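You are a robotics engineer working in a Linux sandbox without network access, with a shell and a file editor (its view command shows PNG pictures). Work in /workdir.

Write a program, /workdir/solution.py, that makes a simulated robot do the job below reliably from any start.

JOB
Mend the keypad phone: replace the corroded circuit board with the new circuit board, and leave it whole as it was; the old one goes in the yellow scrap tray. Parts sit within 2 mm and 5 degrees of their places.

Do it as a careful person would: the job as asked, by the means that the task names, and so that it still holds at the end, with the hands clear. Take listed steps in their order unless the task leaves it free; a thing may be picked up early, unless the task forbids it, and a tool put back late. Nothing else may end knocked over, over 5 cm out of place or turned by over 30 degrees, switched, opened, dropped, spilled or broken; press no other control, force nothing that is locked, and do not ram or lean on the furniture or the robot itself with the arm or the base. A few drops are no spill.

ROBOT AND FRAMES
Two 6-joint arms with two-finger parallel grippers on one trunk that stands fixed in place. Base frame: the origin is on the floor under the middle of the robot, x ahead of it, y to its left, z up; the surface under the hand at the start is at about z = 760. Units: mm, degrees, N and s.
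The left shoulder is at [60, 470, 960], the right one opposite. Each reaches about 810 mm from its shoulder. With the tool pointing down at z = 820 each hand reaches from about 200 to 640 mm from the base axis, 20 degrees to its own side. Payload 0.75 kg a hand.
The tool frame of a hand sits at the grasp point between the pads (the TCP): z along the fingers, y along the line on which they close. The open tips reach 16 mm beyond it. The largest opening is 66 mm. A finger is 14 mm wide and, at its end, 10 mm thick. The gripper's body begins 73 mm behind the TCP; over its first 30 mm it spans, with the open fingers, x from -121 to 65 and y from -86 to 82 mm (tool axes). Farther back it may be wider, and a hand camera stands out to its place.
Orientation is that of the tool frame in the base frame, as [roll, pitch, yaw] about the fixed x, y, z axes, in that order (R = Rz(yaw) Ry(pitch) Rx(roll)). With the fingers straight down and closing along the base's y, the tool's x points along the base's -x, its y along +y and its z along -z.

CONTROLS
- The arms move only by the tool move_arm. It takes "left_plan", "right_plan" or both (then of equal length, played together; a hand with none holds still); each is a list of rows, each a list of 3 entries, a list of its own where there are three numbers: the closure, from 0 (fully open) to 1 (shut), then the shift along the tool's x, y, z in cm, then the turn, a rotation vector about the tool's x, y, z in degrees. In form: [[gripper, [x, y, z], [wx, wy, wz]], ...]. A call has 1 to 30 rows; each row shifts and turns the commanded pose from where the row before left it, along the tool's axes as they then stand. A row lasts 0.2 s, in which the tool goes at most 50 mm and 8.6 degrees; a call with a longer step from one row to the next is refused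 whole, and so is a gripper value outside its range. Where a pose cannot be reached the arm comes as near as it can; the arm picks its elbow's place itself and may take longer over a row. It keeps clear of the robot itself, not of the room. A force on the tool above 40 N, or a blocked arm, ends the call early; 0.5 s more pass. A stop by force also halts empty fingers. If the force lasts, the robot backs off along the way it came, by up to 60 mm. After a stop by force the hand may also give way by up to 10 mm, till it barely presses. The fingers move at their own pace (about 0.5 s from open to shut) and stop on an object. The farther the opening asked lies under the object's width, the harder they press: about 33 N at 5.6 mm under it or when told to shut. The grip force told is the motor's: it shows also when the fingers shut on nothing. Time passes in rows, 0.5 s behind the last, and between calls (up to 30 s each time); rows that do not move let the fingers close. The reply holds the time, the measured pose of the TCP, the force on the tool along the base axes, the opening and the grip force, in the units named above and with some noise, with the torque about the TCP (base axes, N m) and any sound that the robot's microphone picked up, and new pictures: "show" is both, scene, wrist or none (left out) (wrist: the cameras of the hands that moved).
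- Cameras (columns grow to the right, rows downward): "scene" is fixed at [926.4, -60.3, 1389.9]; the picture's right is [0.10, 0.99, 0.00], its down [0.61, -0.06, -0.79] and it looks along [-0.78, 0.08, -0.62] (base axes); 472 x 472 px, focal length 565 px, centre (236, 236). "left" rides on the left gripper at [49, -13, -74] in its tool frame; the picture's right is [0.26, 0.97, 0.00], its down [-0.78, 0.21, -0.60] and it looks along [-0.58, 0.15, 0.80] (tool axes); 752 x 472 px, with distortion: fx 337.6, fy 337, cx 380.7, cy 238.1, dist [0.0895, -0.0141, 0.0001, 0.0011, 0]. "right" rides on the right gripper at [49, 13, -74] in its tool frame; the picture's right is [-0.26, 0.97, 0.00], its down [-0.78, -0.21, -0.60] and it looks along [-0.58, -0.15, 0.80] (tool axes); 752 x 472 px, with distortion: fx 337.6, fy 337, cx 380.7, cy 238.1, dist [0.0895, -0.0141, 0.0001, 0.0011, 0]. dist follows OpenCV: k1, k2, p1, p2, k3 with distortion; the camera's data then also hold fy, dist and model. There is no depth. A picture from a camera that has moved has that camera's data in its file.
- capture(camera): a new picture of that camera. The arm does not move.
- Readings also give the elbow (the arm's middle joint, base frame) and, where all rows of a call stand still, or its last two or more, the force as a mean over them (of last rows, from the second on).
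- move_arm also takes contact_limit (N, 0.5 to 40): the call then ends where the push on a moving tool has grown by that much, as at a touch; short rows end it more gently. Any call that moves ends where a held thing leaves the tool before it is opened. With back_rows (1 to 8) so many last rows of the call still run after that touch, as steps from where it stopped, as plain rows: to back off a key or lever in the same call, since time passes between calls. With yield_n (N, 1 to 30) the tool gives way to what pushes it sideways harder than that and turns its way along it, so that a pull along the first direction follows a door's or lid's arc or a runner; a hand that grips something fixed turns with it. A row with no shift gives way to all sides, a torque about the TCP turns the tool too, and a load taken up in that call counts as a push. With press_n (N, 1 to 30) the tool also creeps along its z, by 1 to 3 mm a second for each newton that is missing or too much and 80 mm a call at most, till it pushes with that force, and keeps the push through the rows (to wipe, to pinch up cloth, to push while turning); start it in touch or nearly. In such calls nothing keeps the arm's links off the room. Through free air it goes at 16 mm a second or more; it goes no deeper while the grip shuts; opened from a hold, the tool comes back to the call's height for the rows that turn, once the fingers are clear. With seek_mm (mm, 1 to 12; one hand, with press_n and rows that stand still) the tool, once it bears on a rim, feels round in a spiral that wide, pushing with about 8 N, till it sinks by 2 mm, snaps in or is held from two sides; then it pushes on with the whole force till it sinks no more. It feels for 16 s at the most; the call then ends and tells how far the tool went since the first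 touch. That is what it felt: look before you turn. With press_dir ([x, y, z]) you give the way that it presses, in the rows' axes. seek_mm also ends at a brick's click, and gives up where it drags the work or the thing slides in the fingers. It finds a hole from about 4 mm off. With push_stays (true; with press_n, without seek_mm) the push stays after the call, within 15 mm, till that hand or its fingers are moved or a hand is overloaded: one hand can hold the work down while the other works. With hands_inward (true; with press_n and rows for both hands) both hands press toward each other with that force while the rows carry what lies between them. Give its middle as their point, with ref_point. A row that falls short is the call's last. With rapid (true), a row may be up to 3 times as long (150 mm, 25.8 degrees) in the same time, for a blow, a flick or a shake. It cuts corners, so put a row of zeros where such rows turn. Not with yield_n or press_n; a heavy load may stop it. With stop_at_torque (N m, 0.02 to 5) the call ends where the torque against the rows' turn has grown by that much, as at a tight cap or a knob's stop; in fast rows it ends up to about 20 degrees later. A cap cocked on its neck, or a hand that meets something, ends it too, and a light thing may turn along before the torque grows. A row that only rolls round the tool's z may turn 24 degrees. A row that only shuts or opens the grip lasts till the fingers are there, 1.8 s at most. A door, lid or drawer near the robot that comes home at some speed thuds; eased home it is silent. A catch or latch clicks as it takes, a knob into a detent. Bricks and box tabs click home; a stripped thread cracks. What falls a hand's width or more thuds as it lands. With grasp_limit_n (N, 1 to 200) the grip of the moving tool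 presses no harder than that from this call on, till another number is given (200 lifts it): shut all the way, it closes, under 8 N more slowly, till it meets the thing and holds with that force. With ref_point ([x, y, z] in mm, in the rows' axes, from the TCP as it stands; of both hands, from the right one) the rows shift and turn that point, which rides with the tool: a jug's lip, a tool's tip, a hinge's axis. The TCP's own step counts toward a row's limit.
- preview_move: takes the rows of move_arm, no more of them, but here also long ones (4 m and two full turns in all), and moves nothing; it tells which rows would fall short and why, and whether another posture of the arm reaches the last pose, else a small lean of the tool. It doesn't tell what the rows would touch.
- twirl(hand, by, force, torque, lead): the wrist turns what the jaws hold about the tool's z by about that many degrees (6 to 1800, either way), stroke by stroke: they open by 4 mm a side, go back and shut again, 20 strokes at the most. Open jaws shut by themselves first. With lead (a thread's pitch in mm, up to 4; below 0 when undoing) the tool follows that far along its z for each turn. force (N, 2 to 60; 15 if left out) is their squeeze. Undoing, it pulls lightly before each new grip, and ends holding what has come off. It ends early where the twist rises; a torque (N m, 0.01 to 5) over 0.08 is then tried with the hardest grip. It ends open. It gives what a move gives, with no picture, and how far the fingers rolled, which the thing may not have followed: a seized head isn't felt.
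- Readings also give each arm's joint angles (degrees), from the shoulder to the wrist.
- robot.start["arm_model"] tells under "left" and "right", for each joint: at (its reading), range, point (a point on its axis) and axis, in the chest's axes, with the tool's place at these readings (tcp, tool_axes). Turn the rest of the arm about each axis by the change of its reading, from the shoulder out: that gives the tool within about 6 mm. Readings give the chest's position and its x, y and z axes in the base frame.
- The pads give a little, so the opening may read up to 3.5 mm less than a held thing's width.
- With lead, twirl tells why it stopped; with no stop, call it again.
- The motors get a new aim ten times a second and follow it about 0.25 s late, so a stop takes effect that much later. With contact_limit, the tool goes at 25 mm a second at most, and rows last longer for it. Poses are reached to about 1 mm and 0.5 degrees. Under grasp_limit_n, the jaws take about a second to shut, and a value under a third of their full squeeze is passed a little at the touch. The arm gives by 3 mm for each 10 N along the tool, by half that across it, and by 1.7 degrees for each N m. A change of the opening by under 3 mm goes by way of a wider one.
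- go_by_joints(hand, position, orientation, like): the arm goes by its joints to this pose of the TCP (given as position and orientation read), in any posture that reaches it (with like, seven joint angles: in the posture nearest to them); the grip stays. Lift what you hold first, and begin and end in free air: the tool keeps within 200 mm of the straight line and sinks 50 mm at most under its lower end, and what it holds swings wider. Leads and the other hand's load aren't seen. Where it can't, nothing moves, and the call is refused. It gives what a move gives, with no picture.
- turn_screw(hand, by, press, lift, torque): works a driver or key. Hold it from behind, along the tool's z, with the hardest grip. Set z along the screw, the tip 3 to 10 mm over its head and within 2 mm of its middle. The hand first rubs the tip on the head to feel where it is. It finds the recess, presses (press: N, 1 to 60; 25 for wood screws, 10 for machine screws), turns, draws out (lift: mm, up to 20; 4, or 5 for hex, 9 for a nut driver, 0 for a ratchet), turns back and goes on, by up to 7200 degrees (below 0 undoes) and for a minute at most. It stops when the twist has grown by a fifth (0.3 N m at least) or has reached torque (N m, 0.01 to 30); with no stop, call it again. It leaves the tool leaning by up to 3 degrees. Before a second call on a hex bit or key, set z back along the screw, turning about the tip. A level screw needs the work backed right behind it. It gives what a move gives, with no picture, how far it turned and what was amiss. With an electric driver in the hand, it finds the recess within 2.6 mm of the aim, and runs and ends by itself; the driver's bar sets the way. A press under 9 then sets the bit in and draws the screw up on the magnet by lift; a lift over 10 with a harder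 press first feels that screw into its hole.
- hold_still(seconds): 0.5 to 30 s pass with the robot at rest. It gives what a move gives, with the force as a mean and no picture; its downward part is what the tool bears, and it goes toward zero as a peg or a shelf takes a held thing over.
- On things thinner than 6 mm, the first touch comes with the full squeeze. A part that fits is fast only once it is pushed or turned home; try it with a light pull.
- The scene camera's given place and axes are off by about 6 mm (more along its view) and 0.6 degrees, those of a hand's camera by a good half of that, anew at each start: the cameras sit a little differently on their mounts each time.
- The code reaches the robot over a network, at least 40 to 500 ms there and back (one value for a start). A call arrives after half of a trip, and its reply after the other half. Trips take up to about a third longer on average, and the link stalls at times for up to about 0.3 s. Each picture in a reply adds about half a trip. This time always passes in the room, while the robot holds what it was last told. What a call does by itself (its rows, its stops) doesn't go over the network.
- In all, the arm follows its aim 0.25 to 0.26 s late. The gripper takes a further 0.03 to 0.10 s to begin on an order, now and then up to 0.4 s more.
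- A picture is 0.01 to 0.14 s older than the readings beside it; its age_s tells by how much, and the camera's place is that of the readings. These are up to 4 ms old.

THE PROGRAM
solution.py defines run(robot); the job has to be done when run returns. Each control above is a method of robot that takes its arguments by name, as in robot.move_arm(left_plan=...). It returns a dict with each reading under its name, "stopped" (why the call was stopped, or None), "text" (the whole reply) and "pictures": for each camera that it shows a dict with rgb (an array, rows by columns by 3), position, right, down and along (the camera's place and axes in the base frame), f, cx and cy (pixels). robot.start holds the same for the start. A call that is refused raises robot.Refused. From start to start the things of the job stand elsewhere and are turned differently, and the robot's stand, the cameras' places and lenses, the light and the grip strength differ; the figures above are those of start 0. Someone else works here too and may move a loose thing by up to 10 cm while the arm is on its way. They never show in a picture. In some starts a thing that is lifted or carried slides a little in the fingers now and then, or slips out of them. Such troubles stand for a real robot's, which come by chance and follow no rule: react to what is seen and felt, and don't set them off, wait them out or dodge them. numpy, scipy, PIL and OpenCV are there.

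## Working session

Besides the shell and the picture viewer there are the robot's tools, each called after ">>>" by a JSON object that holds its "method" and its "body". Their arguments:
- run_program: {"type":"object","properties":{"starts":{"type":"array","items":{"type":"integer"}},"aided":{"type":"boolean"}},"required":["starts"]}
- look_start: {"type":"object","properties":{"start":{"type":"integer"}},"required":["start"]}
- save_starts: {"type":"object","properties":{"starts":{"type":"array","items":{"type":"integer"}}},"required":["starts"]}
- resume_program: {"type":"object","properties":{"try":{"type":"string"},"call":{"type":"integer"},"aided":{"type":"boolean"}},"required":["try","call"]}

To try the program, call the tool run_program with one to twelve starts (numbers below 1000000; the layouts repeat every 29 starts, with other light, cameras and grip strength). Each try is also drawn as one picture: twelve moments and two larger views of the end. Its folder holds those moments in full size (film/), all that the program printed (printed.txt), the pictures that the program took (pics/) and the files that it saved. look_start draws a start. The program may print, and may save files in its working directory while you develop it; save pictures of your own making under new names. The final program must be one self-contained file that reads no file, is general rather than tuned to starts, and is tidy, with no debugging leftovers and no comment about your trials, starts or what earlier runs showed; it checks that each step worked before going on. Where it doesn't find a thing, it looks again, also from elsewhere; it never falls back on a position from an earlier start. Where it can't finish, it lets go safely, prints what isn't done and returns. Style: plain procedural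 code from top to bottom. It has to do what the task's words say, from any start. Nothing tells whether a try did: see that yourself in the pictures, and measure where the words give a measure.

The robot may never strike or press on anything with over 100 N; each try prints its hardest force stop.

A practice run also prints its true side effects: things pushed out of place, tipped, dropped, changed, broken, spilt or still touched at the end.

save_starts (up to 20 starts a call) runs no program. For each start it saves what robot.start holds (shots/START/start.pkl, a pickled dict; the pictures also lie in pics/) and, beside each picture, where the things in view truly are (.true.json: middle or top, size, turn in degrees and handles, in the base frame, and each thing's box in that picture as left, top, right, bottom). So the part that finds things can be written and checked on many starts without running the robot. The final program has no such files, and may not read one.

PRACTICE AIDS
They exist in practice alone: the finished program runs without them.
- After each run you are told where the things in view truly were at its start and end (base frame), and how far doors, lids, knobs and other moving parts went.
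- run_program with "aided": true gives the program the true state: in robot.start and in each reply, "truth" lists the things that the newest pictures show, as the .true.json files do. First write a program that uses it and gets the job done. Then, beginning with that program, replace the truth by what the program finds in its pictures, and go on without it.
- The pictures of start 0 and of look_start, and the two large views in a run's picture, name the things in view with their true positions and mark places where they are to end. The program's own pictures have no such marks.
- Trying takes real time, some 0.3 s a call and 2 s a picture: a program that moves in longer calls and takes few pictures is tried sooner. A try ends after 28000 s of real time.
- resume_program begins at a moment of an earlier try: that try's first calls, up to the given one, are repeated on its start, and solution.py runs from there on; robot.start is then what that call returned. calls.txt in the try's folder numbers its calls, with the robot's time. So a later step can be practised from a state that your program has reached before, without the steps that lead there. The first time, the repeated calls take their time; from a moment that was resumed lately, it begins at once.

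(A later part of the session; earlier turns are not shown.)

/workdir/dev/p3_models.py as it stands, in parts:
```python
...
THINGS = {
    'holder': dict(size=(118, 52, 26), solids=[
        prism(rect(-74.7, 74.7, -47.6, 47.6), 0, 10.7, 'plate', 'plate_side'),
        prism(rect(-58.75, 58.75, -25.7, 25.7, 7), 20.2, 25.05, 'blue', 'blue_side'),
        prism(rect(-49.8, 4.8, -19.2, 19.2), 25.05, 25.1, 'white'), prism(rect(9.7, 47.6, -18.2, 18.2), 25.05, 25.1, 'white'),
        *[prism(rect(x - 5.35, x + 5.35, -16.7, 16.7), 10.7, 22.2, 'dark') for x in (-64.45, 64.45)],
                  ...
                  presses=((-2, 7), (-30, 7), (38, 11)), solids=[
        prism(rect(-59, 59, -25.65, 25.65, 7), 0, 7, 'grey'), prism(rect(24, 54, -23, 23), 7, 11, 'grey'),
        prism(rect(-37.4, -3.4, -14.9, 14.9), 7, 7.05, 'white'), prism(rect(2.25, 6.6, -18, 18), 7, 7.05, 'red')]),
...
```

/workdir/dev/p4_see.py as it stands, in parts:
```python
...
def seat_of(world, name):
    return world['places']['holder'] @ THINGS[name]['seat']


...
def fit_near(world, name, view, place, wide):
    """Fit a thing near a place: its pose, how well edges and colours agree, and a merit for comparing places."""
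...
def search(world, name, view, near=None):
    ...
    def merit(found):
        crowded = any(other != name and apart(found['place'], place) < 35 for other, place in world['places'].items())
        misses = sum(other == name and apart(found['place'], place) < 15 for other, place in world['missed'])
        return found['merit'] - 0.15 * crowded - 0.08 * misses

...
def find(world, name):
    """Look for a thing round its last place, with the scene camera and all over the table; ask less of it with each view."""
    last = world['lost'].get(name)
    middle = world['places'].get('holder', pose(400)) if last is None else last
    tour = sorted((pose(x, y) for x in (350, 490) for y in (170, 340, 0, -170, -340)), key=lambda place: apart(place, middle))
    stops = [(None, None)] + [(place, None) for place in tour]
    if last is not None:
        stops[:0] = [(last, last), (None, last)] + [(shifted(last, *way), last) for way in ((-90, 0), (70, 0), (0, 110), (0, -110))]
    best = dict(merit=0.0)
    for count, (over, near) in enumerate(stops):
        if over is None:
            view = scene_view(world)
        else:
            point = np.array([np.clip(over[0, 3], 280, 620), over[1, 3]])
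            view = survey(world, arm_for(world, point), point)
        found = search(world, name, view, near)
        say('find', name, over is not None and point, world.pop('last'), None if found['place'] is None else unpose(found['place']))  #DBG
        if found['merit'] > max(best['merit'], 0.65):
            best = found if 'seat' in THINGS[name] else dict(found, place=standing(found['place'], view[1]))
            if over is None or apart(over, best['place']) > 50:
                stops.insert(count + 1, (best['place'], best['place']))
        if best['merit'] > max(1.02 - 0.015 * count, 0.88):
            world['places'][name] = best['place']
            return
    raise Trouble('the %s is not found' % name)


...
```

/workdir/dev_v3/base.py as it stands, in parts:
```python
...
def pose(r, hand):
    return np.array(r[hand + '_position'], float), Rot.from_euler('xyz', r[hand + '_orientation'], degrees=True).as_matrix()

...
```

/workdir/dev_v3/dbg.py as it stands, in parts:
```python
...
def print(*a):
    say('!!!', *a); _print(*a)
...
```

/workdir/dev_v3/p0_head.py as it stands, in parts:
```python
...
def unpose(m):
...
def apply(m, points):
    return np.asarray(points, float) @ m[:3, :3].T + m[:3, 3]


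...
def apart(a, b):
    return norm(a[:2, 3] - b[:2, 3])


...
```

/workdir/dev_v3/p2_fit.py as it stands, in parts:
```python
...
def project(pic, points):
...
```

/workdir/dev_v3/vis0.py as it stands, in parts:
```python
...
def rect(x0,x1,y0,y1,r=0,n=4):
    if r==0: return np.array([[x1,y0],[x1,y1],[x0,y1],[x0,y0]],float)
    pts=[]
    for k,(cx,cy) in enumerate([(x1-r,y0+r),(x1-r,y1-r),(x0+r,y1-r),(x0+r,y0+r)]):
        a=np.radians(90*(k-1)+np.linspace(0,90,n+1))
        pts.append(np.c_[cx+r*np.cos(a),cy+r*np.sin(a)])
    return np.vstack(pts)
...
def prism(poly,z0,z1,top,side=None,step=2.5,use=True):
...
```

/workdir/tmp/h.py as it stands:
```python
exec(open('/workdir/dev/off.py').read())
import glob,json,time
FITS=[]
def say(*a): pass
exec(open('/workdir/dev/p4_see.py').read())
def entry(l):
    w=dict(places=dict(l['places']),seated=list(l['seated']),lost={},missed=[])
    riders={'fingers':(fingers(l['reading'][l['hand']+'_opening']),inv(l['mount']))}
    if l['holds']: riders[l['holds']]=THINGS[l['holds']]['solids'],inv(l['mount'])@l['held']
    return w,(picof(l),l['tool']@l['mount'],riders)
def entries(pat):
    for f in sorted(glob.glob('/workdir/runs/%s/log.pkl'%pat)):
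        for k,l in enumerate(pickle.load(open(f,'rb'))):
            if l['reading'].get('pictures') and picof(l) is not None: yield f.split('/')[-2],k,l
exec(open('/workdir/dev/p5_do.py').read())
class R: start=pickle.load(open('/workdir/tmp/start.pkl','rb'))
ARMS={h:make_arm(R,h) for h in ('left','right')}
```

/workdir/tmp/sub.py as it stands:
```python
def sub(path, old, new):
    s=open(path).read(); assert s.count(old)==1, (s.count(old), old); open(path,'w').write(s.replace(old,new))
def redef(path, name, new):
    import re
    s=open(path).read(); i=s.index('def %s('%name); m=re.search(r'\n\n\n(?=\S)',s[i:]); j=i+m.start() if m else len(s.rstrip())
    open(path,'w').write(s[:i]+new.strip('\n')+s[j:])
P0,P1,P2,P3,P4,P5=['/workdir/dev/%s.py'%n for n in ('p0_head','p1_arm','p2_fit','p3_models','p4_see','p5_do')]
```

View /workdir/tmp/a.png

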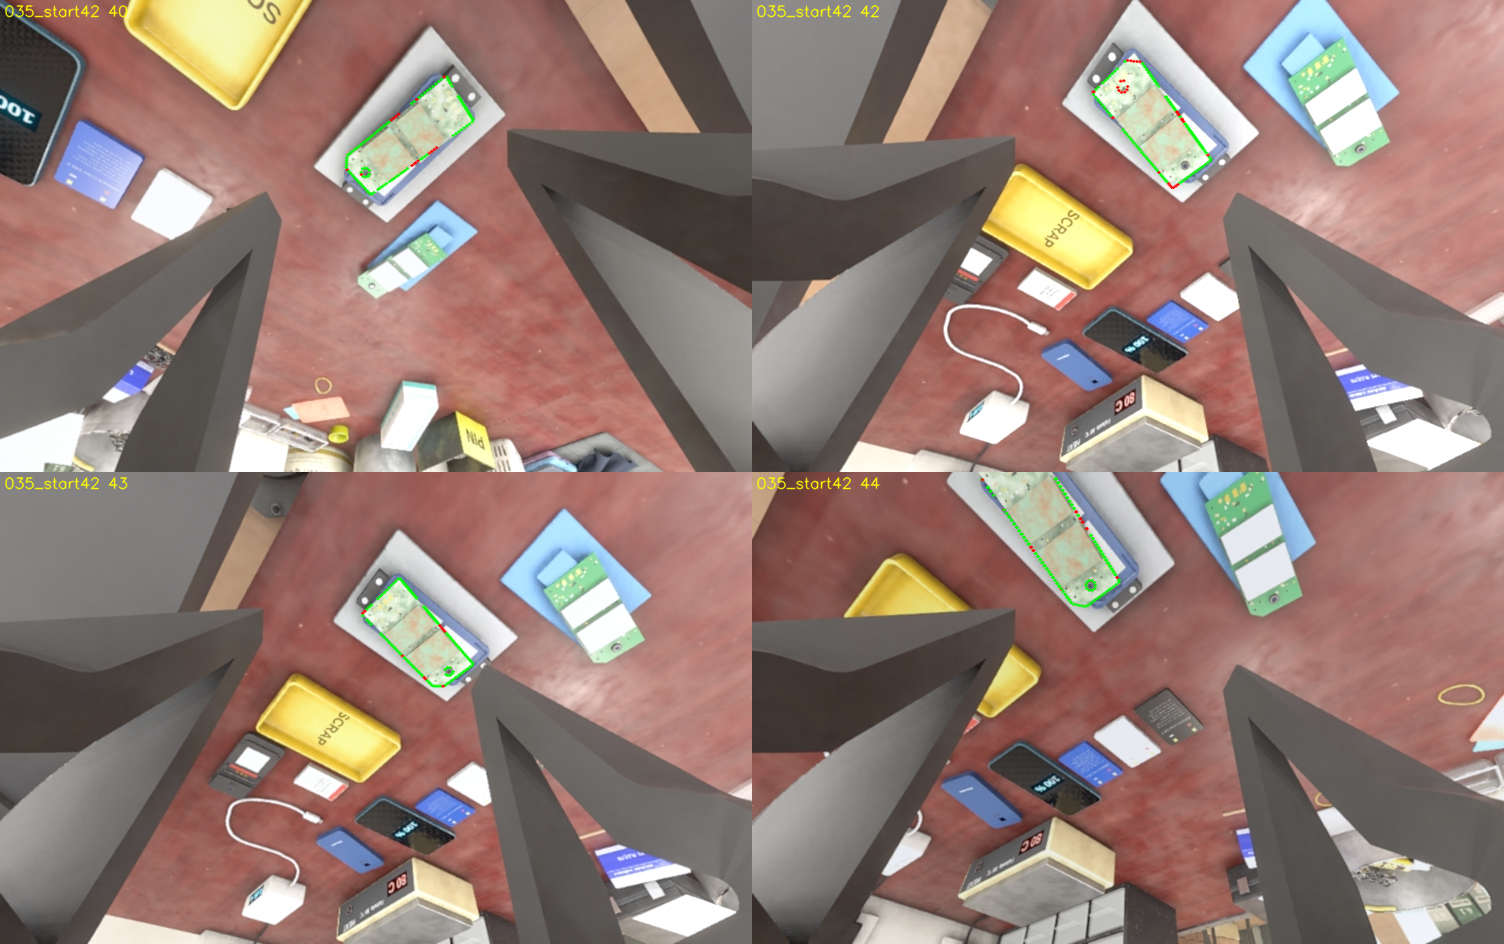

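```bash
cd /workdir; cat > tmp/ed.py <<'EOF'
exec(open('/workdir/tmp/sub.py').read())
sub(P4,"""        crowded = any(other != name and apart(found['place'], place) < 35 for other, place in world['places'].items())
""","""        rivals = [place for other, place in world['places'].items() if other != name and not {name, other} & {'holder', 'tray'}]
        crowded = any(apart(found['place'], place) < 35 for place in rivals)
""")
sub(P4,"world.pop('last'), None","world.pop('last', ''), None")
EOF
python tmp/ed.py; grep -h "check" runs/03[456]_*/trace.txt | grep cover | cut -c1-220 | head -70
```

```text
108  466 l check  [-1.3  0.1  1.5 -0.4 -0.7 -0.1] F [0. 1. 0.] o 64.5   hol 0.93/0.91 cover 1.4 [2.4 2.  0.5 0.9]
113  489 l check  [-1.3 -0.2  0.3 -0.4 -0.7 -0.1] F [ 0. -1.  0.] o 64.4   hol 0.87/0.91 cover 1.3 [ 1.2  0.9 -0.6 -0.3]
125  602 l check  [-1.8  0.1  2.5 -0.4 -0.6 -0.2] F [0. 0. 0.] o 64.4   hol 0.94/0.74 cover 1.9 [3.3 2.9 1.7 2.1]
135  632 l check  [-0.1 -0.2  2.1 -0.1  0.3  0. ] F [ 2. -2.  0.] o 64.4   hol 0.92/0.79 cover 0.3 [1.8 1.8 2.5 2.5]
140  659 l check  [-0.4 -0.3  1.  -0.4  0.3  0. ] F [ 2. -3.  0.] o 64.6   hol 0.93/0.78 cover 0.4 [0.9 0.5 1.2 1.6]
105  518 l check  [-1.5 -0.2  2.3 -0.1 -0.5 -0.2] F [ 2. -2. -1.] o 64.4   hol 0.94/0.83 cover 1.6 [2.8 2.7 1.7 1.8]
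115  546 l check  [-1.6  0.   2.3 -0.2 -0.5 -0.1] F [ 1. -3.  0.] o 64.5   hol 0.94/0.83 cover 1.7 [2.9 2.7 1.6 1.8]
124  571 l check  [-0.1 -0.5  2.   0.2  0.4 -0.1] F [ 0. -1.  0.] o 64.7   hol 0.90/0.84 cover 0.6 [1.5 1.7 2.5 2.4]
129  597 l check  [-0.3 -0.2  0.8  0.2  0.4  0. ] F [ 0. -1. -1.] o 64.4   hol 0.94/0.84 cover 0.3 [0.3 0.5 1.2 1. ]
123  608 l check  [-0.2 -0.2  2.1 -0.4  0.3  0.1] F [-1.  0.  0.] o 64.2   hol 0.91/0.79 cover 0.3 [2.  1.6 2.3 2.7]
128  634 l check  [-0.4 -0.2  1.1 -0.5  0.4  0.2] F [ 1. -3. -1.] o 64.3   hol 0.94/0.78 cover 0.5 [0.8 0.4 1.3 1.7]
111  569 r check  [-0.1  0.   1.4 -0.2  0.1  0.1] F [1. 2. 0.] o 64.1   hol 0.84/0.84 cover 0.2 [1.4 1.2 1.5 1.6]
116  595 r check  [-0.2  0.   0.3  0.1  0.1  0.1] F [1. 1. 0.] o 64.7   hol 0.85/0.84 cover 0.3 [0.1 0.2 0.5 0.4]
 15  125 r check  [-0.8  0.1  0.3  0.8 -0.7  0.2] F [3. 4. 1.] o 66.0   hol 0.95/0.82 cover 1.0 [ 0.7  1.4 -0.1 -0.8]
137  646 r check  [-0.1  0.   0.4 -0.2  0.   0.1] F [-1. -2. -1.] o 64.3   hol 0.94/0.79 cover 0.1 [0.5 0.3 0.3 0.5]
142  674 r check  [-0.1  0.   0.4 -0.3  0.   0.1] F [4. 3. 0.] o 64.4   hol 0.94/0.79 cover 0.1 [0.5 0.2 0.2 0.5]
105  546 l check  [-0.6 -0.1  1.6 -0.1  0.1  0.1] F [ 1. -1.  0.] o 64.4   hol 0.94/0.88 cover 0.6 [1.5 1.4 1.7 1.8]
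110  573 l check  [-0.3 -0.2  0.5 -0.3  0.2  0.1] F [ 0.  1. -1.] o 64.3   hol 0.94/0.86 cover 0.3 [0.4 0.2 0.6 0.9]
100  496 l check  [-0.7 -0.2  1.8 -0.1  0.3 -0.1] F [-1.  0.  0.] o 64.3   hol 0.87/0.87 cover 0.8 [1.5 1.4 2.1 2.1]
105  524 l check  [-1.9 -0.2  1.  -0.6 -0.5 -0.2] F [ 1.  0. -1.] o 64.3   hol 0.92/0.86 cover 2.0 [1.9 1.3 0.2 0.8]
119  560 l check  [-0.5  0.1  1.8  0.   0.4  0. ] F [ 2. -3. -1.] o 64.2   hol 0.88/0.86 cover 0.5 [1.3 1.4 2.2 2.2]
124  589 l check  [-0.4 -0.1  0.7 -0.1  0.5  0. ] F [ 1. -1. -1.] o 64.2   hol 0.93/0.86 cover 0.4 [0.2 0.2 1.2 1.2]
125  697 r check  [-1.6 -0.1  1.6  0.2 -0.8  0. ] F [0. 1. 0.] o 64.4   hol 0.95/0.78 cover 1.6 [2.3 2.6 0.9 0.7]
136  727 r check  [-0.2  0.2  1.4  0.   0.  -0.2] F [ 0.  0. -1.] o 64.0   hol 0.94/0.79 cover 0.4 [1.4 1.4 1.3 1.3]
141  753 r check  [-0.1  0.   0.2 -0.1  0.  -0.2] F [ 1.  2. -1.] o 64.3   hol 0.92/0.79 cover 0.2 [0.2 0.2 0.2 0.2]
129  629 r check  [-0.9  0.3  1.3  0.  -0.6  0.1] F [-1. -1. -2.] o 64.4   hol 0.93/0.92 cover 1.0 [2.  2.  0.7 0.7]
134  653 r check  [-1.1  0.   0.2  0.2 -0.7  0.1] F [-2. -2. -1.] o 64.4   hol 0.93/0.92 cover 1.2 [ 0.8  1.  -0.4 -0.6]
 97  509 l check  [-0.3  0.   1.9 -0.4  0.3 -0.1] F [ 0. -1.  0.] o 64.6   hol 0.94/0.83 cover 0.4 [1.8 1.4 2.  2.4]
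102  539 l check  [-0.2 -0.2  0.7 -0.1  0.2 -0.1] F [ 2. -3.  0.] o 64.6   hol 0.94/0.84 cover 0.3 [0.5 0.4 0.9 0.9]
146  567 r check  [-0.1  0.3  1.5  0.1  0.  -0.4] F [ 1. -1.  0.] o 64.3   hol 0.93/0.80 cover 0.7 [1.5 1.6 1.6 1.5]
151  595 r check  [-0.1  0.   0.4 -0.4  0.  -0.3] F [1. 3. 0.] o 64.3   hol 0.94/0.79 cover 0.3 [0.5 0.2 0.2 0.6]
145  529 l check  [-1.3 -0.2  1.9 -0.6 -0.7 -0.1] F [ 3. -3.  0.] o 64.2   hol 0.94/0.83 cover 1.3 [2.9 2.3 0.9 1.5]
150  553 l check  [-1.5 -0.2  0.8 -0.3 -0.6 -0.1] F [ 4. -4.  0.] o 64.7   hol 0.94/0.83 cover 1.5 [ 1.6  1.3 -0.1  0.2]
162  580 l check  [ 0.  -0.3  1.6  0.1  0.2 -0.1] F [ 2. -4.  0.] o 64.7   hol 0.93/0.82 cover 0.3 [1.3 1.4 1.8 1.7]
167  603 l check  [-0.2 -0.1  0.4 -0.1  0.2  0. ] F [ 0. -1.  0.] o 64.3   hol 0.94/0.84 cover 0.2 [0.3 0.2 0.6 0.7]
152  579 r check  [-1.2  0.   1.4 -0.2 -0.8  0.1] F [ 2.  3. -1.] o 64.1   hol 0.93/0.88 cover 1.2 [2.3 2.1 0.5 0.7]
157  602 r check  [-1.2 -0.1  0.3 -0.1 -0.8  0. ] F [-3. -3.  0.] o 64.3   hol 0.94/0.86 cover 1.2 [ 1.2  1.1 -0.6 -0.5]
136  530 r check  [-1.7  0.   2.1  0.6 -0.7  0.1] F [3. 4. 1.] o 64.2   hol 0.94/0.77 cover 1.7 [2.6 3.2 1.7 1.1]
147  554 r check  [-1.5  0.3  2.   0.4 -0.8 -0.2] F [3. 4. 1.] o 64.1   hol 0.94/0.78 cover 1.7 [2.6 3.  1.5 1. ]
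160  583 r check  [-1.4  0.1  2.1  0.5 -0.8  0.2] F [-1. -2. -2.] o 64.4   hol 0.94/0.76 cover 1.5 [2.7 3.2 1.4 1. ]
193  698 r check  [ 0.  -0.3  1.8  0.1  0.  -0.2] F [3. 3. 0.] o 64.5   hol 0.93/0.75 cover 0.5 [1.7 1.8 1.8 1.7]
198  724 r check  [-1.5  0.1  1.   0.5 -0.9 -0.1] F [4. 4. 0.] o 64.4   hol 0.94/0.77 cover 1.5 [ 1.6  2.1  0.3 -0.2]
211  753 r check  [-1.2  0.1  2.1  0.6 -0.9  0.2] F [3. 3. 0.] o 64.1   hol 0.93/0.76 cover 1.3 [2.8 3.3 1.5 0.9]
221  775 r check  [ 0.   0.1  1.8  0.  -0.1  0. ] F [2. 2. 0.] o 64.6   hol 0.94/0.78 cover 0.1 [1.8 1.9 1.7 1.7]
226  805 r check  [-1.4  0.1  0.9  0.3 -0.9  0.1] F [ 2.  1. -1.] o 64.1   hol 0.94/0.77 cover 1.5 [ 1.6  1.9  0.1 -0.2]
262  924 r check  [-0.1  0.1  0.6  0.   0.   0.2] F [2. 2. 1.] o 64.3   hol 0.94/0.77 cover 0.3 [0.5 0.6 0.6 0.5]
267  947 r check  [-0.1  0.1  0.5 -0.1  0.   0.2] F [0. 0. 0.] o 64.6   hol 0.94/0.77 cover 0.3 [0.6 0.6 0.5 0.5]
166  674 r check  [-2.1  0.1  1.9  0.7 -0.8  0.2] F [2. 4. 0.] o 64.4   hol 0.89/0.86 cover 2.2 [2.4 3.1 1.5 0.8]
182  709 r check  [ 0.3  0.1  1.4 -0.3  0.2  0.3] F [-1. -1.  0.] o 64.4   hol 0.85/0.86 cover 0.5 [1.3 1.1 1.4 1.7]
187  734 r check  [-1.8  0.1  0.7  0.7 -0.8  0.4] F [4. 4. 1.] o 64.4   hol 0.90/0.86 cover 1.9 [ 1.2  1.9  0.2 -0.4]
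200  763 r check  [ 0.1  0.1  1.4 -0.3  0.1 -0.1] F [4. 5. 0.] o 64.6   hol 0.90/0.86 cover 0.1 [1.4 1.1 1.4 1.7]
205  787 r check  [ 0.   0.   0.3  0.1  0.3 -0.1] F [3. 4. 0.] o 64.3   hol 0.86/0.86 cover 0.1 [0.  0.1 0.7 0.6]
```

```bash
cd /workdir; cat > tmp/t9.py <<'EOF'
exec(open('/workdir/tmp/h.py').read())
np.set_printoptions(precision=1)
for run,k,l in entries('03[456]_*'):
    if l['tag']!='check' or l['seated']!=['new board','frame','battery']: continue
    w,view=entry(l); name='cover'; seat=seat_of(w,name)
    old=fit_near(w,name,view,w['places'][name],False)
    out=[]
    for z in (0.3,1.8):
        f=fit_near(w,name,view,seat@pose(z=z),False); out.append('%.3f %s'%(f['score'],unpose(inv(seat)@f['place'])[[0,2,4]]))
    print(run,k,unpose(inv(seat)@w['places'][name])[[0,2,4]],'%.3f'%old['score'],unpose(inv(seat)@old['place'])[[0,2,4]],'|',*out)
EOF
time python tmp/t9.py
```

```text
034_start31 108 [-1.3  1.5 -0.7] 0.899 [-1.3  1.5 -0.7] | 0.886 [-1.3  1.4 -0.7] 0.892 [-1.3  1.5 -0.6]
034_start31 113 [-1.3  0.3 -0.7] 0.880 [-1.3  0.3 -0.7] | 0.885 [-1.3  0.3 -0.6] 0.880 [-1.3  0.4 -0.6]
034_start33 125 [-1.8  2.5 -0.6] 0.844 [-0.3  2.2  0.3] | 0.844 [-0.3  2.1  0.3] 0.844 [-0.3  2.1  0.3]
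034_start33 135 [-0.1  2.1  0.3] 0.838 [-0.2  2.2  0.3] | 0.838 [-0.1  2.1  0.3] 0.838 [-0.1  2.1  0.3]
034_start33 140 [-0.4  1.   0.3] 0.883 [-1.9  1.5 -0.5] | 0.892 [-1.7  1.3 -0.6] 0.842 [-0.3  1.   0.3]
034_start36 105 [-1.5  2.3 -0.5] 0.841 [-0.2  1.9  0.3] | 0.841 [-0.2  1.9  0.3] 0.841 [-0.2  1.9  0.3]
034_start36 115 [-1.6  2.3 -0.5] 0.842 [-0.3  1.9  0.3] | 0.847 [-0.3  1.9  0.3] 0.885 [-1.6  2.3 -0.5]
034_start36 124 [-0.1  2.   0.4] 0.837 [-0.1  2.   0.4] | 0.837 [-0.   1.9  0.4] 0.837 [-0.   2.   0.4]
034_start36 129 [-0.3  0.8  0.4] 0.884 [-1.7  1.2 -0.4] | 0.890 [-1.7  1.2 -0.5] 0.884 [-1.7  1.2 -0.4]
034_start37 123 [-0.2  2.1  0.3] 0.836 [-0.2  2.1  0.4] | 0.834 [-0.1  2.   0.3] 0.835 [-0.1  2.1  0.3]
034_start37 128 [-0.4  1.1  0.4] 0.847 [-0.4  1.1  0.4] | 0.881 [-1.8  1.3 -0.6] 0.881 [-1.8  1.4 -0.6]
035_start28 111 [-0.1  1.4  0.1] 0.830 [-0.1  1.4  0.1] | 0.830 [-0.1  1.4  0.1] 0.830 [-0.1  1.4  0.1]
035_start28 116 [-0.2  0.3  0.1] 0.829 [-0.2  0.3  0.1] | 0.829 [-0.2  0.2  0.1] 0.893 [-1.6  0.6 -0.7]
035_start38 137 [-0.1  0.4 -0. ] 0.899 [-1.3  0.7 -0.8] | 0.899 [-1.3  0.7 -0.8] 0.899 [-1.4  0.7 -0.8]
035_start38 142 [-0.1  0.4 -0. ] 0.899 [-1.3  0.7 -0.8] | 0.911 [-1.4  0.7 -0.8] 0.905 [-1.4  0.7 -0.8]
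035_start39 105 [-0.6  1.6  0.1] 0.917 [-0.6  1.6  0.1] | 0.917 [-0.5  1.5  0.1] 0.773 [-2.2  2.1 -0.8]
035_start39 110 [-0.3  0.5  0.2] 0.917 [-0.3  0.5  0.2] | 0.917 [-0.3  0.5  0.2] 0.779 [-2.1  1.  -0.8]
035_start41 100 [-0.7  1.8  0.3] 0.917 [-0.7  1.8  0.3] | 0.906 [-0.7  1.7  0.2] 0.911 [-0.7  1.7  0.3]
035_start41 105 [-1.9  1.  -0.5] 0.887 [-1.8  1.  -0.5] | 0.842 [-0.4  0.6  0.3] 0.842 [-0.4  0.6  0.3]
035_start41 119 [-0.5  1.8  0.4] 0.837 [-0.5  1.8  0.4] | 0.837 [-0.5  1.7  0.3] 0.837 [-0.5  1.7  0.4]
035_start41 124 [-0.4  0.7  0.5] 0.836 [-0.4  0.7  0.5] | 0.836 [-0.4  0.7  0.4] 0.836 [-0.4  0.7  0.4]
035_start42 125 [-1.6  1.6 -0.8] 0.929 [-0.5  1.4 -0.1] | 0.884 [-1.7  1.7 -0.7] 0.881 [-1.6  1.6 -0.7]
035_start42 136 [-0.2  1.4 -0. ] 0.846 [-0.2  1.4 -0. ] | 0.846 [-0.2  1.4 -0.1] 0.905 [-1.3  1.7 -0.7]
035_start42 141 [-0.1  0.2  0. ] 0.849 [-0.1  0.2  0. ] | 0.849 [-0.1  0.2  0. ] 0.849 [-0.1  0.2  0. ]
035_start43 129 [-0.9  1.3 -0.6] 0.893 [-0.9  1.3 -0.6] | 0.893 [-0.9  1.3 -0.6] 0.893 [-0.9  1.4 -0.6]
035_start43 134 [-1.1  0.2 -0.7] 0.899 [-1.1  0.2 -0.7] | 0.899 [-1.1  0.2 -0.6] 0.899 [-1.2  0.3 -0.6]
035_start44 97 [-0.3  1.9  0.3] 0.847 [-0.3  1.9  0.3] | 0.842 [-0.3  1.8  0.2] 0.847 [-0.3  1.9  0.2]
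035_start44 102 [-0.2  0.7  0.2] 0.892 [-1.6  1.1 -0.6] | 0.892 [-1.5  1.  -0.6] 0.893 [-1.5  1.1 -0.6]
036_start38 146 [-0.1  1.5  0. ] 0.837 [-0.1  1.5  0. ] | 0.837 [-0.   1.5 -0. ] 0.837 [-0.   1.5  0. ]
036_start38 151 [-0.1  0.4  0. ] 0.831 [-0.1  0.4  0. ] | 0.906 [-1.4  0.7 -0.8] 0.906 [-1.4  0.7 -0.7]
036_start48 145 [-1.3  1.9 -0.7] 0.899 [-1.2  1.8 -0.7] | 0.827 [-0.   1.5  0.1] 0.828 [-0.   1.6  0.2]
036_start48 150 [-1.5  0.8 -0.6] 0.835 [-0.2  0.5  0.1] | 0.887 [-1.5  0.7 -0.6] 0.887 [-1.5  0.8 -0.6]
036_start48 162 [-0.   1.6  0.2] 0.837 [-0.1  1.6  0.2] | 0.838 [-0.   1.6  0.2] 0.838 [-0.1  1.6  0.2]
036_start48 167 [-0.2  0.4  0.2] 0.848 [-0.2  0.4  0.2] | 0.848 [-0.2  0.4  0.2] 0.900 [-1.3  0.7 -0.5]
036_start49 152 [-1.2  1.4 -0.8] 0.899 [-1.2  1.4 -0.8] | 0.905 [-1.2  1.5 -0.7] 0.905 [-1.2  1.5 -0.7]
036_start49 157 [-1.2  0.3 -0.8] 0.886 [-0.1  0.1 -0.1] | 0.848 [-0.1  0.1  0. ] 0.880 [-1.2  0.4 -0.7]
036_start50 136 [-1.7  2.1 -0.7] 0.901 [-1.7  2.1 -0.7] | 0.901 [-1.6  2.1 -0.8] 0.901 [-1.7  2.1 -0.7]
036_start50 147 [-1.5  2.  -0.8] 0.901 [-1.5  2.  -0.8] | 0.901 [-1.5  2.  -0.8] 0.901 [-1.5  2.  -0.7]
036_start50 160 [-1.4  2.1 -0.8] 0.898 [-1.4  2.1 -0.8] | 0.898 [-1.4  2.  -0.8] 0.898 [-1.4  2.1 -0.8]
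036_start50 193 [-0.   1.8 -0. ] 0.924 [-1.3  2.1 -0.8] | 0.924 [-1.3  2.  -0.8] 0.924 [-1.3  2.1 -0.8]
036_start50 198 [-1.5  1.  -0.9] 0.899 [-1.4  0.9 -0.9] | 0.899 [-1.4  0.9 -0.9] 0.899 [-1.4  1.  -0.8]
036_start50 211 [-1.2  2.1 -0.9] 0.911 [-1.2  2.1 -0.9] | 0.854 [ 0.2  1.7 -0. ] 0.854 [ 0.2  1.8 -0. ]
036_start50 221 [-0.   1.8 -0.1] 0.897 [-1.2  2.  -0.8] | 0.842 [-0.   1.7 -0.1] 0.897 [-1.2  2.  -0.8]
036_start50 226 [-1.4  0.9 -0.9] 0.848 [-0.1  0.6 -0.1] | 0.879 [-1.4  0.9 -0.8] 0.879 [-1.4  1.  -0.8]
036_start50 262 [-0.1  0.6 -0. ] 0.905 [-1.4  0.9 -0.8] | 0.905 [-1.4  0.9 -0.8] 0.899 [-1.4  0.9 -0.8]
036_start50 267 [-0.1  0.5 -0. ] 0.911 [-1.4  0.9 -0.8] | 0.911 [-1.4  0.9 -0.8] 0.911 [-1.4  0.9 -0.8]
036_start51 166 [-2.1  1.9 -0.8] 0.849 [-0.5  1.5  0.1] | 0.855 [-0.4  1.4  0.1] 0.855 [-0.4  1.4  0.2]
036_start51 182 [0.3 1.4 0.2] 0.873 [0.3 1.4 0.2] | 0.867 [0.3 1.3 0.2] 0.867 [0.3 1.4 0.2]
036_start51 187 [-1.8  0.7 -0.8] 0.844 [-0.2  0.3  0.2] | 0.844 [-0.1  0.3  0.2] 0.844 [-0.2  0.3  0.2]
036_start51 200 [0.1 1.4 0.1] 0.918 [0.1 1.4 0.1] | 0.919 [0.1 1.4 0.1] 0.919 [0.1 1.4 0.1]
036_start51 205 [-0.   0.3  0.3] 0.850 [-0.   0.3  0.3] | 0.850 [0.  0.3 0.2] 0.850 [-0.   0.3  0.3]
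real	0m16.211s
user	0m26.851s
sys	0m2.157s
```

```bash
cd /workdir; cat > tmp/t10.py <<'EOF'
exec(open('/workdir/tmp/h.py').read())
ims=[]
for run,k,l in entries('036_start50'):
    if k not in (221,226,262): continue
    w,view=entry(l); name='cover'; seat=seat_of(w,name)
    pic,eye,_=view
    place=w['places'][name]
    im=cv2.resize(pic['rgb'][:,:,::-1],None,fx=6,fy=6,interpolation=cv2.INTER_CUBIC)
    im=(255*(im/255.)**.7).astype(np.uint8)
    im2=im.copy()
    for s in THINGS[name]['solids']:
        uv=(project(pic,apply(inv(eye)@place,s['edges'][:,:3]))+.5)*6-.5
        for q in uv: cv2.circle(im2,(int(q[0]),int(q[1])),2,(0,255,0),-1)
    c=((project(pic,apply(inv(eye)@place,[[-59,0,4]]))[0]+.5)*6).astype(int)
    print(unpose(inv(seat)@eye), c/6)
    for i in (im,im2): ims.append(cv2.copyMakeBorder(i,400,400,400,400,0)[c[1]+400-150:c[1]+400+150,c[0]:c[0]+800])
cv2.imwrite('/workdir/tmp/a.png',np.vstack([np.hstack(ims[i:i+2]) for i in (0,2,4)]))
EOF
time python tmp/t10.py
```

```text
[-80.44  14.52 128.32 117.4   90.1   30.51] [352.67  72.33]
[-81.85  15.73 123.15 117.65  90.45  30.03] [349.17  79.67]
[-81.39  14.21 124.43 117.49  90.69  30.17] [353.67  80.83]
real	0m4.499s
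user	0m2.881s
sys	0m1.852s
```

View /workdir/tmp/a.png

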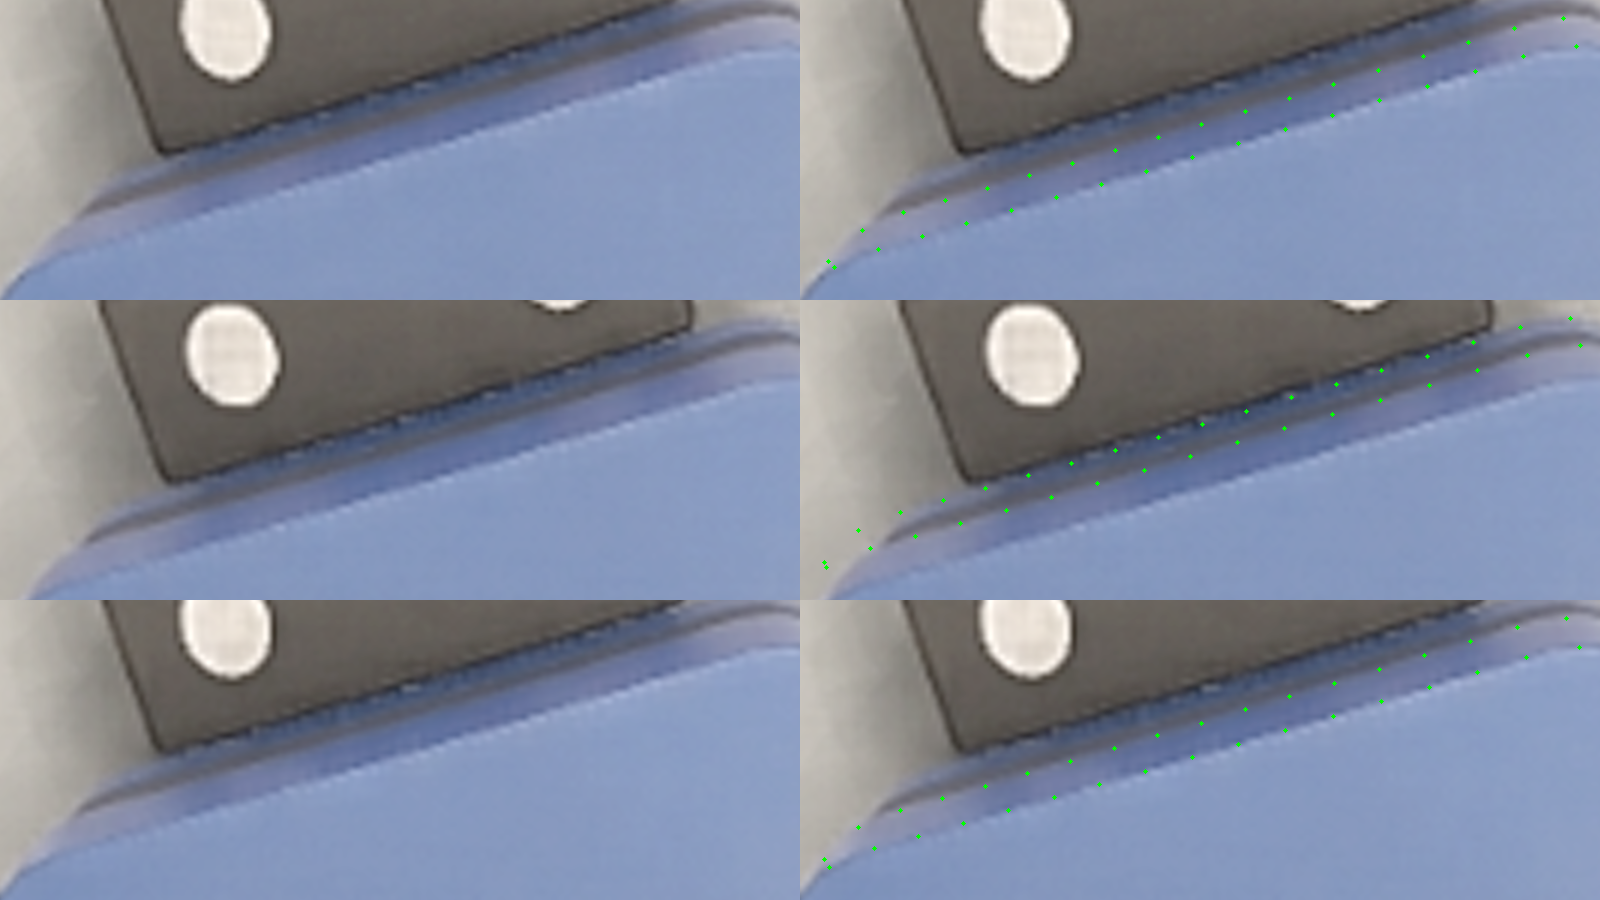

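```bash
cd /workdir; cat > tmp/ed.py <<'EOF'
exec(open('/workdir/tmp/sub.py').read())
sub(P3,"prism(rect(-59, 59, -25.65, 25.65, 7), 0, 7, 'grey'), prism(rect(24, 54, -23, 23), 7, 11, 'grey'),",
       "prism(rect(-59, 59, -25.65, 25.65, 7), 0, 7, 'grey', 'dark'), prism(rect(24, 54, -23, 23), 7, 11, 'grey'),")
EOF
cp dev/p3_models.py tmp/p3_old.py; python tmp/ed.py; python tmp/t9.py | cut -c1-150
```

```text
034_start31 108 [-1.3  1.5 -0.7] 0.899 [-1.3  1.5 -0.7] | 0.886 [-1.3  1.4 -0.7] 0.892 [-1.3  1.5 -0.6]
034_start31 113 [-1.3  0.3 -0.7] 0.880 [-1.3  0.3 -0.7] | 0.879 [-1.3  0.3 -0.6] 0.880 [-1.3  0.4 -0.6]
034_start33 125 [-1.8  2.5 -0.6] 0.936 [-0.4  2.2  0.3] | 0.936 [-0.3  2.1  0.3] 0.936 [-0.3  2.1  0.3]
034_start33 135 [-0.1  2.1  0.3] 0.931 [-0.2  2.2  0.3] | 0.931 [-0.2  2.1  0.3] 0.931 [-0.2  2.2  0.3]
034_start33 140 [-0.4  1.   0.3] 0.936 [-0.3  1.   0.3] | 0.930 [-0.3  0.9  0.2] 0.930 [-0.3  1.   0.3]
034_start36 105 [-1.5  2.3 -0.5] 0.935 [-0.2  1.9  0.3] | 0.935 [-0.2  1.9  0.3] 0.935 [-0.2  1.9  0.3]
034_start36 115 [-1.6  2.3 -0.5] 0.930 [-0.3  1.9  0.3] | 0.935 [-0.3  1.9  0.3] 0.930 [-0.3  1.9  0.4]
034_start36 124 [-0.1  2.   0.4] 0.930 [-0.1  2.   0.4] | 0.930 [-0.1  2.   0.4] 0.930 [-0.1  2.   0.4]
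034_start36 129 [-0.3  0.8  0.4] 0.935 [-0.3  0.8  0.4] | 0.935 [-0.3  0.7  0.3] 0.935 [-0.3  0.8  0.4]
034_start37 123 [-0.2  2.1  0.3] 0.930 [-0.2  2.2  0.4] | 0.929 [-0.2  2.1  0.3] 0.929 [-0.2  2.1  0.3]
034_start37 128 [-0.4  1.1  0.4] 0.924 [-0.4  1.1  0.4] | 0.924 [-0.3  1.   0.3] 0.924 [-0.3  1.   0.4]
035_start28 111 [-0.1  1.4  0.1] 0.924 [-0.1  1.4  0.1] | 0.924 [-0.1  1.4  0.1] 0.924 [-0.1  1.4  0.1]
035_start28 116 [-0.2  0.3  0.1] 0.924 [-0.1  0.2  0.1] | 0.924 [-0.1  0.2  0.1] 0.924 [-0.2  0.3  0.1]
035_start38 137 [-0.1  0.4 -0. ] 0.918 [-0.1  0.4 -0. ] | 0.918 [-0.1  0.4 -0. ] 0.918 [-0.1  0.4  0. ]
035_start38 142 [-0.1  0.4 -0. ] 0.923 [-0.1  0.4 -0. ] | 0.923 [-0.1  0.4  0. ] 0.923 [-0.1  0.4  0. ]
035_start39 105 [-0.6  1.6  0.1] 0.917 [-0.6  1.6  0.1] | 0.917 [-0.5  1.5  0.1] 0.879 [-1.4  1.9 -0.3]
035_start39 110 [-0.3  0.5  0.2] 0.917 [-0.3  0.5  0.2] | 0.917 [-0.3  0.5  0.2] 0.917 [-0.3  0.5  0.2]
035_start41 100 [-0.7  1.8  0.3] 0.917 [-0.7  1.8  0.3] | 0.924 [-0.6  1.6  0.2] 0.924 [-0.6  1.7  0.3]
035_start41 105 [-1.9  1.  -0.5] 0.887 [-1.8  1.  -0.5] | 0.924 [-0.3  0.5  0.3] 0.924 [-0.4  0.6  0.3]
035_start41 119 [-0.5  1.8  0.4] 0.924 [-0.5  1.7  0.4] | 0.924 [-0.4  1.6  0.3] 0.924 [-0.5  1.7  0.4]
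035_start41 124 [-0.4  0.7  0.5] 0.924 [-0.3  0.7  0.5] | 0.924 [-0.3  0.6  0.4] 0.924 [-0.3  0.7  0.4]
035_start42 125 [-1.6  1.6 -0.8] 0.929 [-0.5  1.4 -0.1] | 0.929 [-0.5  1.3 -0.1] 0.929 [-0.5  1.4 -0.1]
035_start42 136 [-0.2  1.4 -0. ] 0.929 [-0.1  1.3 -0.1] | 0.929 [-0.1  1.3 -0.1] 0.929 [-0.1  1.4 -0. ]
035_start42 141 [-0.1  0.2  0. ] 0.930 [-0.   0.2 -0. ] | 0.930 [-0.   0.2 -0. ] 0.930 [-0.   0.2  0. ]
035_start43 129 [-0.9  1.3 -0.6] 0.893 [-0.9  1.3 -0.6] | 0.902 [ 0.1  1.1 -0.1] 0.893 [-0.9  1.4 -0.6]
035_start43 134 [-1.1  0.2 -0.7] 0.899 [-1.1  0.2 -0.7] | 0.899 [-1.1  0.2 -0.6] 0.899 [-1.2  0.3 -0.6]
035_start44 97 [-0.3  1.9  0.3] 0.930 [-0.3  1.9  0.3] | 0.930 [-0.3  1.8  0.2] 0.930 [-0.3  1.8  0.2]
035_start44 102 [-0.2  0.7  0.2] 0.936 [-0.2  0.7  0.2] | 0.935 [-0.2  0.7  0.2] 0.935 [-0.2  0.7  0.2]
036_start38 146 [-0.1  1.5  0. ] 0.930 [-0.1  1.5 -0. ] | 0.930 [-0.   1.5 -0. ] 0.930 [-0.1  1.5 -0. ]
036_start38 151 [-0.1  0.4  0. ] 0.913 [-0.1  0.4  0. ] | 0.913 [-0.1  0.4  0. ] 0.913 [-0.1  0.4  0. ]
036_start48 145 [-1.3  1.9 -0.7] 0.899 [-1.2  1.8 -0.7] | 0.919 [0.  1.5 0.1] 0.920 [0.  1.6 0.2]
036_start48 150 [-1.5  0.8 -0.6] 0.924 [-0.1  0.4  0.1] | 0.924 [-0.1  0.4  0.2] 0.924 [-0.1  0.5  0.2]
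036_start48 162 [-0.   1.6  0.2] 0.924 [-0.   1.6  0.2] | 0.924 [-0.   1.5  0.2] 0.924 [-0.   1.6  0.2]
036_start48 167 [-0.2  0.4  0.2] 0.930 [-0.1  0.4  0.2] | 0.929 [-0.1  0.4  0.2] 0.929 [-0.1  0.4  0.2]
036_start49 152 [-1.2  1.4 -0.8] 0.899 [-1.2  1.4 -0.8] | 0.912 [-0.1  1.2 -0. ] 0.912 [-0.1  1.2  0. ]
036_start49 157 [-1.2  0.3 -0.8] 0.895 [ 0.   0.  -0.1] | 0.894 [-0.   0.1  0. ] 0.894 [-0.   0.1  0. ]
036_start50 136 [-1.7  2.1 -0.7] 0.901 [-1.7  2.1 -0.7] | 0.922 [-0.5  1.7 -0.1] 0.922 [-0.5  1.8 -0.1]
036_start50 147 [-1.5  2.  -0.8] 0.901 [-1.5  2.  -0.8] | 0.923 [-0.5  1.7 -0.1] 0.923 [-0.5  1.8 -0.1]
036_start50 160 [-1.4  2.1 -0.8] 0.898 [-1.4  2.1 -0.8] | 0.929 [-0.1  1.7 -0.1] 0.929 [-0.2  1.8 -0. ]
036_start50 193 [-0.   1.8 -0. ] 0.941 [-0.   1.8 -0. ] | 0.941 [-0.   1.7 -0. ] 0.941 [-0.   1.8 -0. ]
036_start50 198 [-1.5  1.  -0.9] 0.899 [-1.4  0.9 -0.9] | 0.930 [-0.1  0.6 -0. ] 0.930 [-0.1  0.6 -0. ]
036_start50 211 [-1.2  2.1 -0.9] 0.911 [-1.2  2.1 -0.9] | 0.930 [ 0.1  1.8 -0. ] 0.930 [ 0.1  1.8 -0. ]
036_start50 221 [-0.   1.8 -0.1] 0.936 [-0.   1.8 -0.1] | 0.936 [-0.   1.7 -0.1] 0.936 [-0.   1.8 -0.1]
036_start50 226 [-1.4  0.9 -0.9] 0.936 [-0.1  0.6 -0.1] | 0.930 [-0.1  0.6 -0. ] 0.936 [-0.1  0.6 -0. ]
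036_start50 262 [-0.1  0.6 -0. ] 0.941 [-0.1  0.6 -0. ] | 0.941 [-0.1  0.5 -0. ] 0.941 [-0.1  0.6  0. ]
036_start50 267 [-0.1  0.5 -0. ] 0.935 [-0.1  0.6 -0. ] | 0.935 [-0.1  0.6 -0. ] 0.935 [-0.1  0.6 -0. ]
036_start51 166 [-2.1  1.9 -0.8] 0.936 [-0.5  1.5  0.1] | 0.936 [-0.4  1.4  0.1] 0.936 [-0.4  1.4  0.2]
036_start51 182 [0.3 1.4 0.2] 0.918 [0.3 1.4 0.2] | 0.918 [0.3 1.4 0.2] 0.918 [0.2 1.5 0.2]
036_start51 187 [-1.8  0.7 -0.8] 0.931 [-0.2  0.3  0.2] | 0.931 [-0.2  0.3  0.2] 0.931 [-0.2  0.3  0.2]
036_start51 200 [0.1 1.4 0.1] 0.931 [-0.1  1.5  0.1] | 0.931 [-0.1  1.5  0.1] 0.931 [-0.1  1.5  0.1]
036_start51 205 [-0.   0.3  0.3] 0.931 [-0.1  0.4  0.3] | 0.931 [-0.1  0.3  0.2] 0.931 [-0.1  0.4  0.3]
```

```bash
cd /workdir; cat > tmp/t11.py <<'EOF'
exec(open('/workdir/tmp/h.py').read())
import collections
new=THINGS['frame']
old=dict(new,solids=[prism(rect(-59, 59, -25.65, 25.65, 7), 0, 7, 'grey')]+new['solids'][1:])
COL=dict(old=old,new=new)
res=collections.defaultdict(list)
for run,k,l in entries('036_*'):
    if not (l['holds']=='frame' or 'frame' in l['places'] and any(n=='frame' for n,f in l['fits']) or l['seated'] and l['seated'][-1]=='frame' and l['fits']): continue
    if k%2: continue
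    w,view=entry(l)
    name='holder' if 'frame' in l['seated'] else 'frame'
    g=l['tool']@l['held'] if l['holds']=='frame' else w['places'][name]
    out=[]
    for key in COL:
        THINGS['frame']=COL[key]
        f=fit_near(w,name,view,g,False); out.append((f['score'],f['alike'],f['place']))
    res[name,l['tag'][:4]].append([out[0][0],out[1][0],out[0][1],out[1][1],*unpose(inv(out[0][2])@out[1][2])])
for k in sorted(res): print(k,len(res[k]),np.mean(res[k],0),np.abs(np.array(res[k])[:,4:]).max(0))
EOF
time python tmp/t11.py
```

```text
('frame', 'carr') 28 [ 0.88  0.87  0.83  0.83  0.04 -0.01 -0.06 -0.04  0.01 -0.01] [0.47 0.17 0.5  0.32 0.76 0.27]
('frame', 'lift') 6 [ 0.91  0.91  0.8   0.8  -0.01  0.    0.01  0.01  0.   -0.  ] [0.06 0.01 0.06 0.06 0.03 0.  ]
('frame', 'look') 11 [ 0.94  0.93  0.84  0.85 -0.08  0.01  0.11  0.03  0.01  0.  ] [0.44 0.06 0.57 0.18 0.13 0.02]
('frame', 'seat') 9 [ 0.93  0.92  0.82  0.82 -0.02  0.01  0.02  0.04  0.    0.01] [0.15 0.03 0.13 0.13 0.04 0.03]
('frame', 'take') 7 [ 0.93  0.9   0.79  0.79 -0.03  0.01  0.03  0.01  0.02  0.  ] [0.18 0.04 0.16 0.19 0.08 0.01]
('holder', 'carr') 24 [ 0.25  0.25  0.25  0.25 -0.01  0.    0.01 -0.03 -0.01  0.01] [0.15 0.22 0.06 0.67 0.1  0.14]
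('holder', 'chec') 3 [ 0.92  0.95  0.85  0.85  0.02 -0.    0.02  0.    0.09 -0.02] [0.04 0.01 0.05 0.01 0.13 0.02]
('holder', 'lift') 4 [ 0.22  0.21  0.22  0.22 -0.    0.    0.   -0.   -0.01  0.  ] [0.01 0.   0.   0.   0.02 0.01]
('holder', 'look') 13 [ 0.62  0.63  0.57  0.58  0.01  0.   -0.01  0.02  0.02 -0.  ] [0.06 0.07 0.09 0.34 0.1  0.02]
('holder', 'seat') 12 [ 0.91  0.91  0.86  0.87 -0.02 -0.01  0.01  0.01  0.01 -0.02] [0.19 0.03 0.06 0.03 0.13 0.06]
('holder', 'surv') 1 [ 0.59  0.63  0.6   0.62 -0.05 -0.03  0.1   0.05  0.    0.04] [0.05 0.03 0.1  0.05 0.   0.04]
('holder', 'take') 21 [ 0.48  0.48  0.4   0.4   0.    0.    0.   -0.02 -0.    0.  ] [0.04 0.08 0.1  0.36 0.05 0.09]
real	0m35.898s
user	0m56.619s
sys	0m0.717s
```

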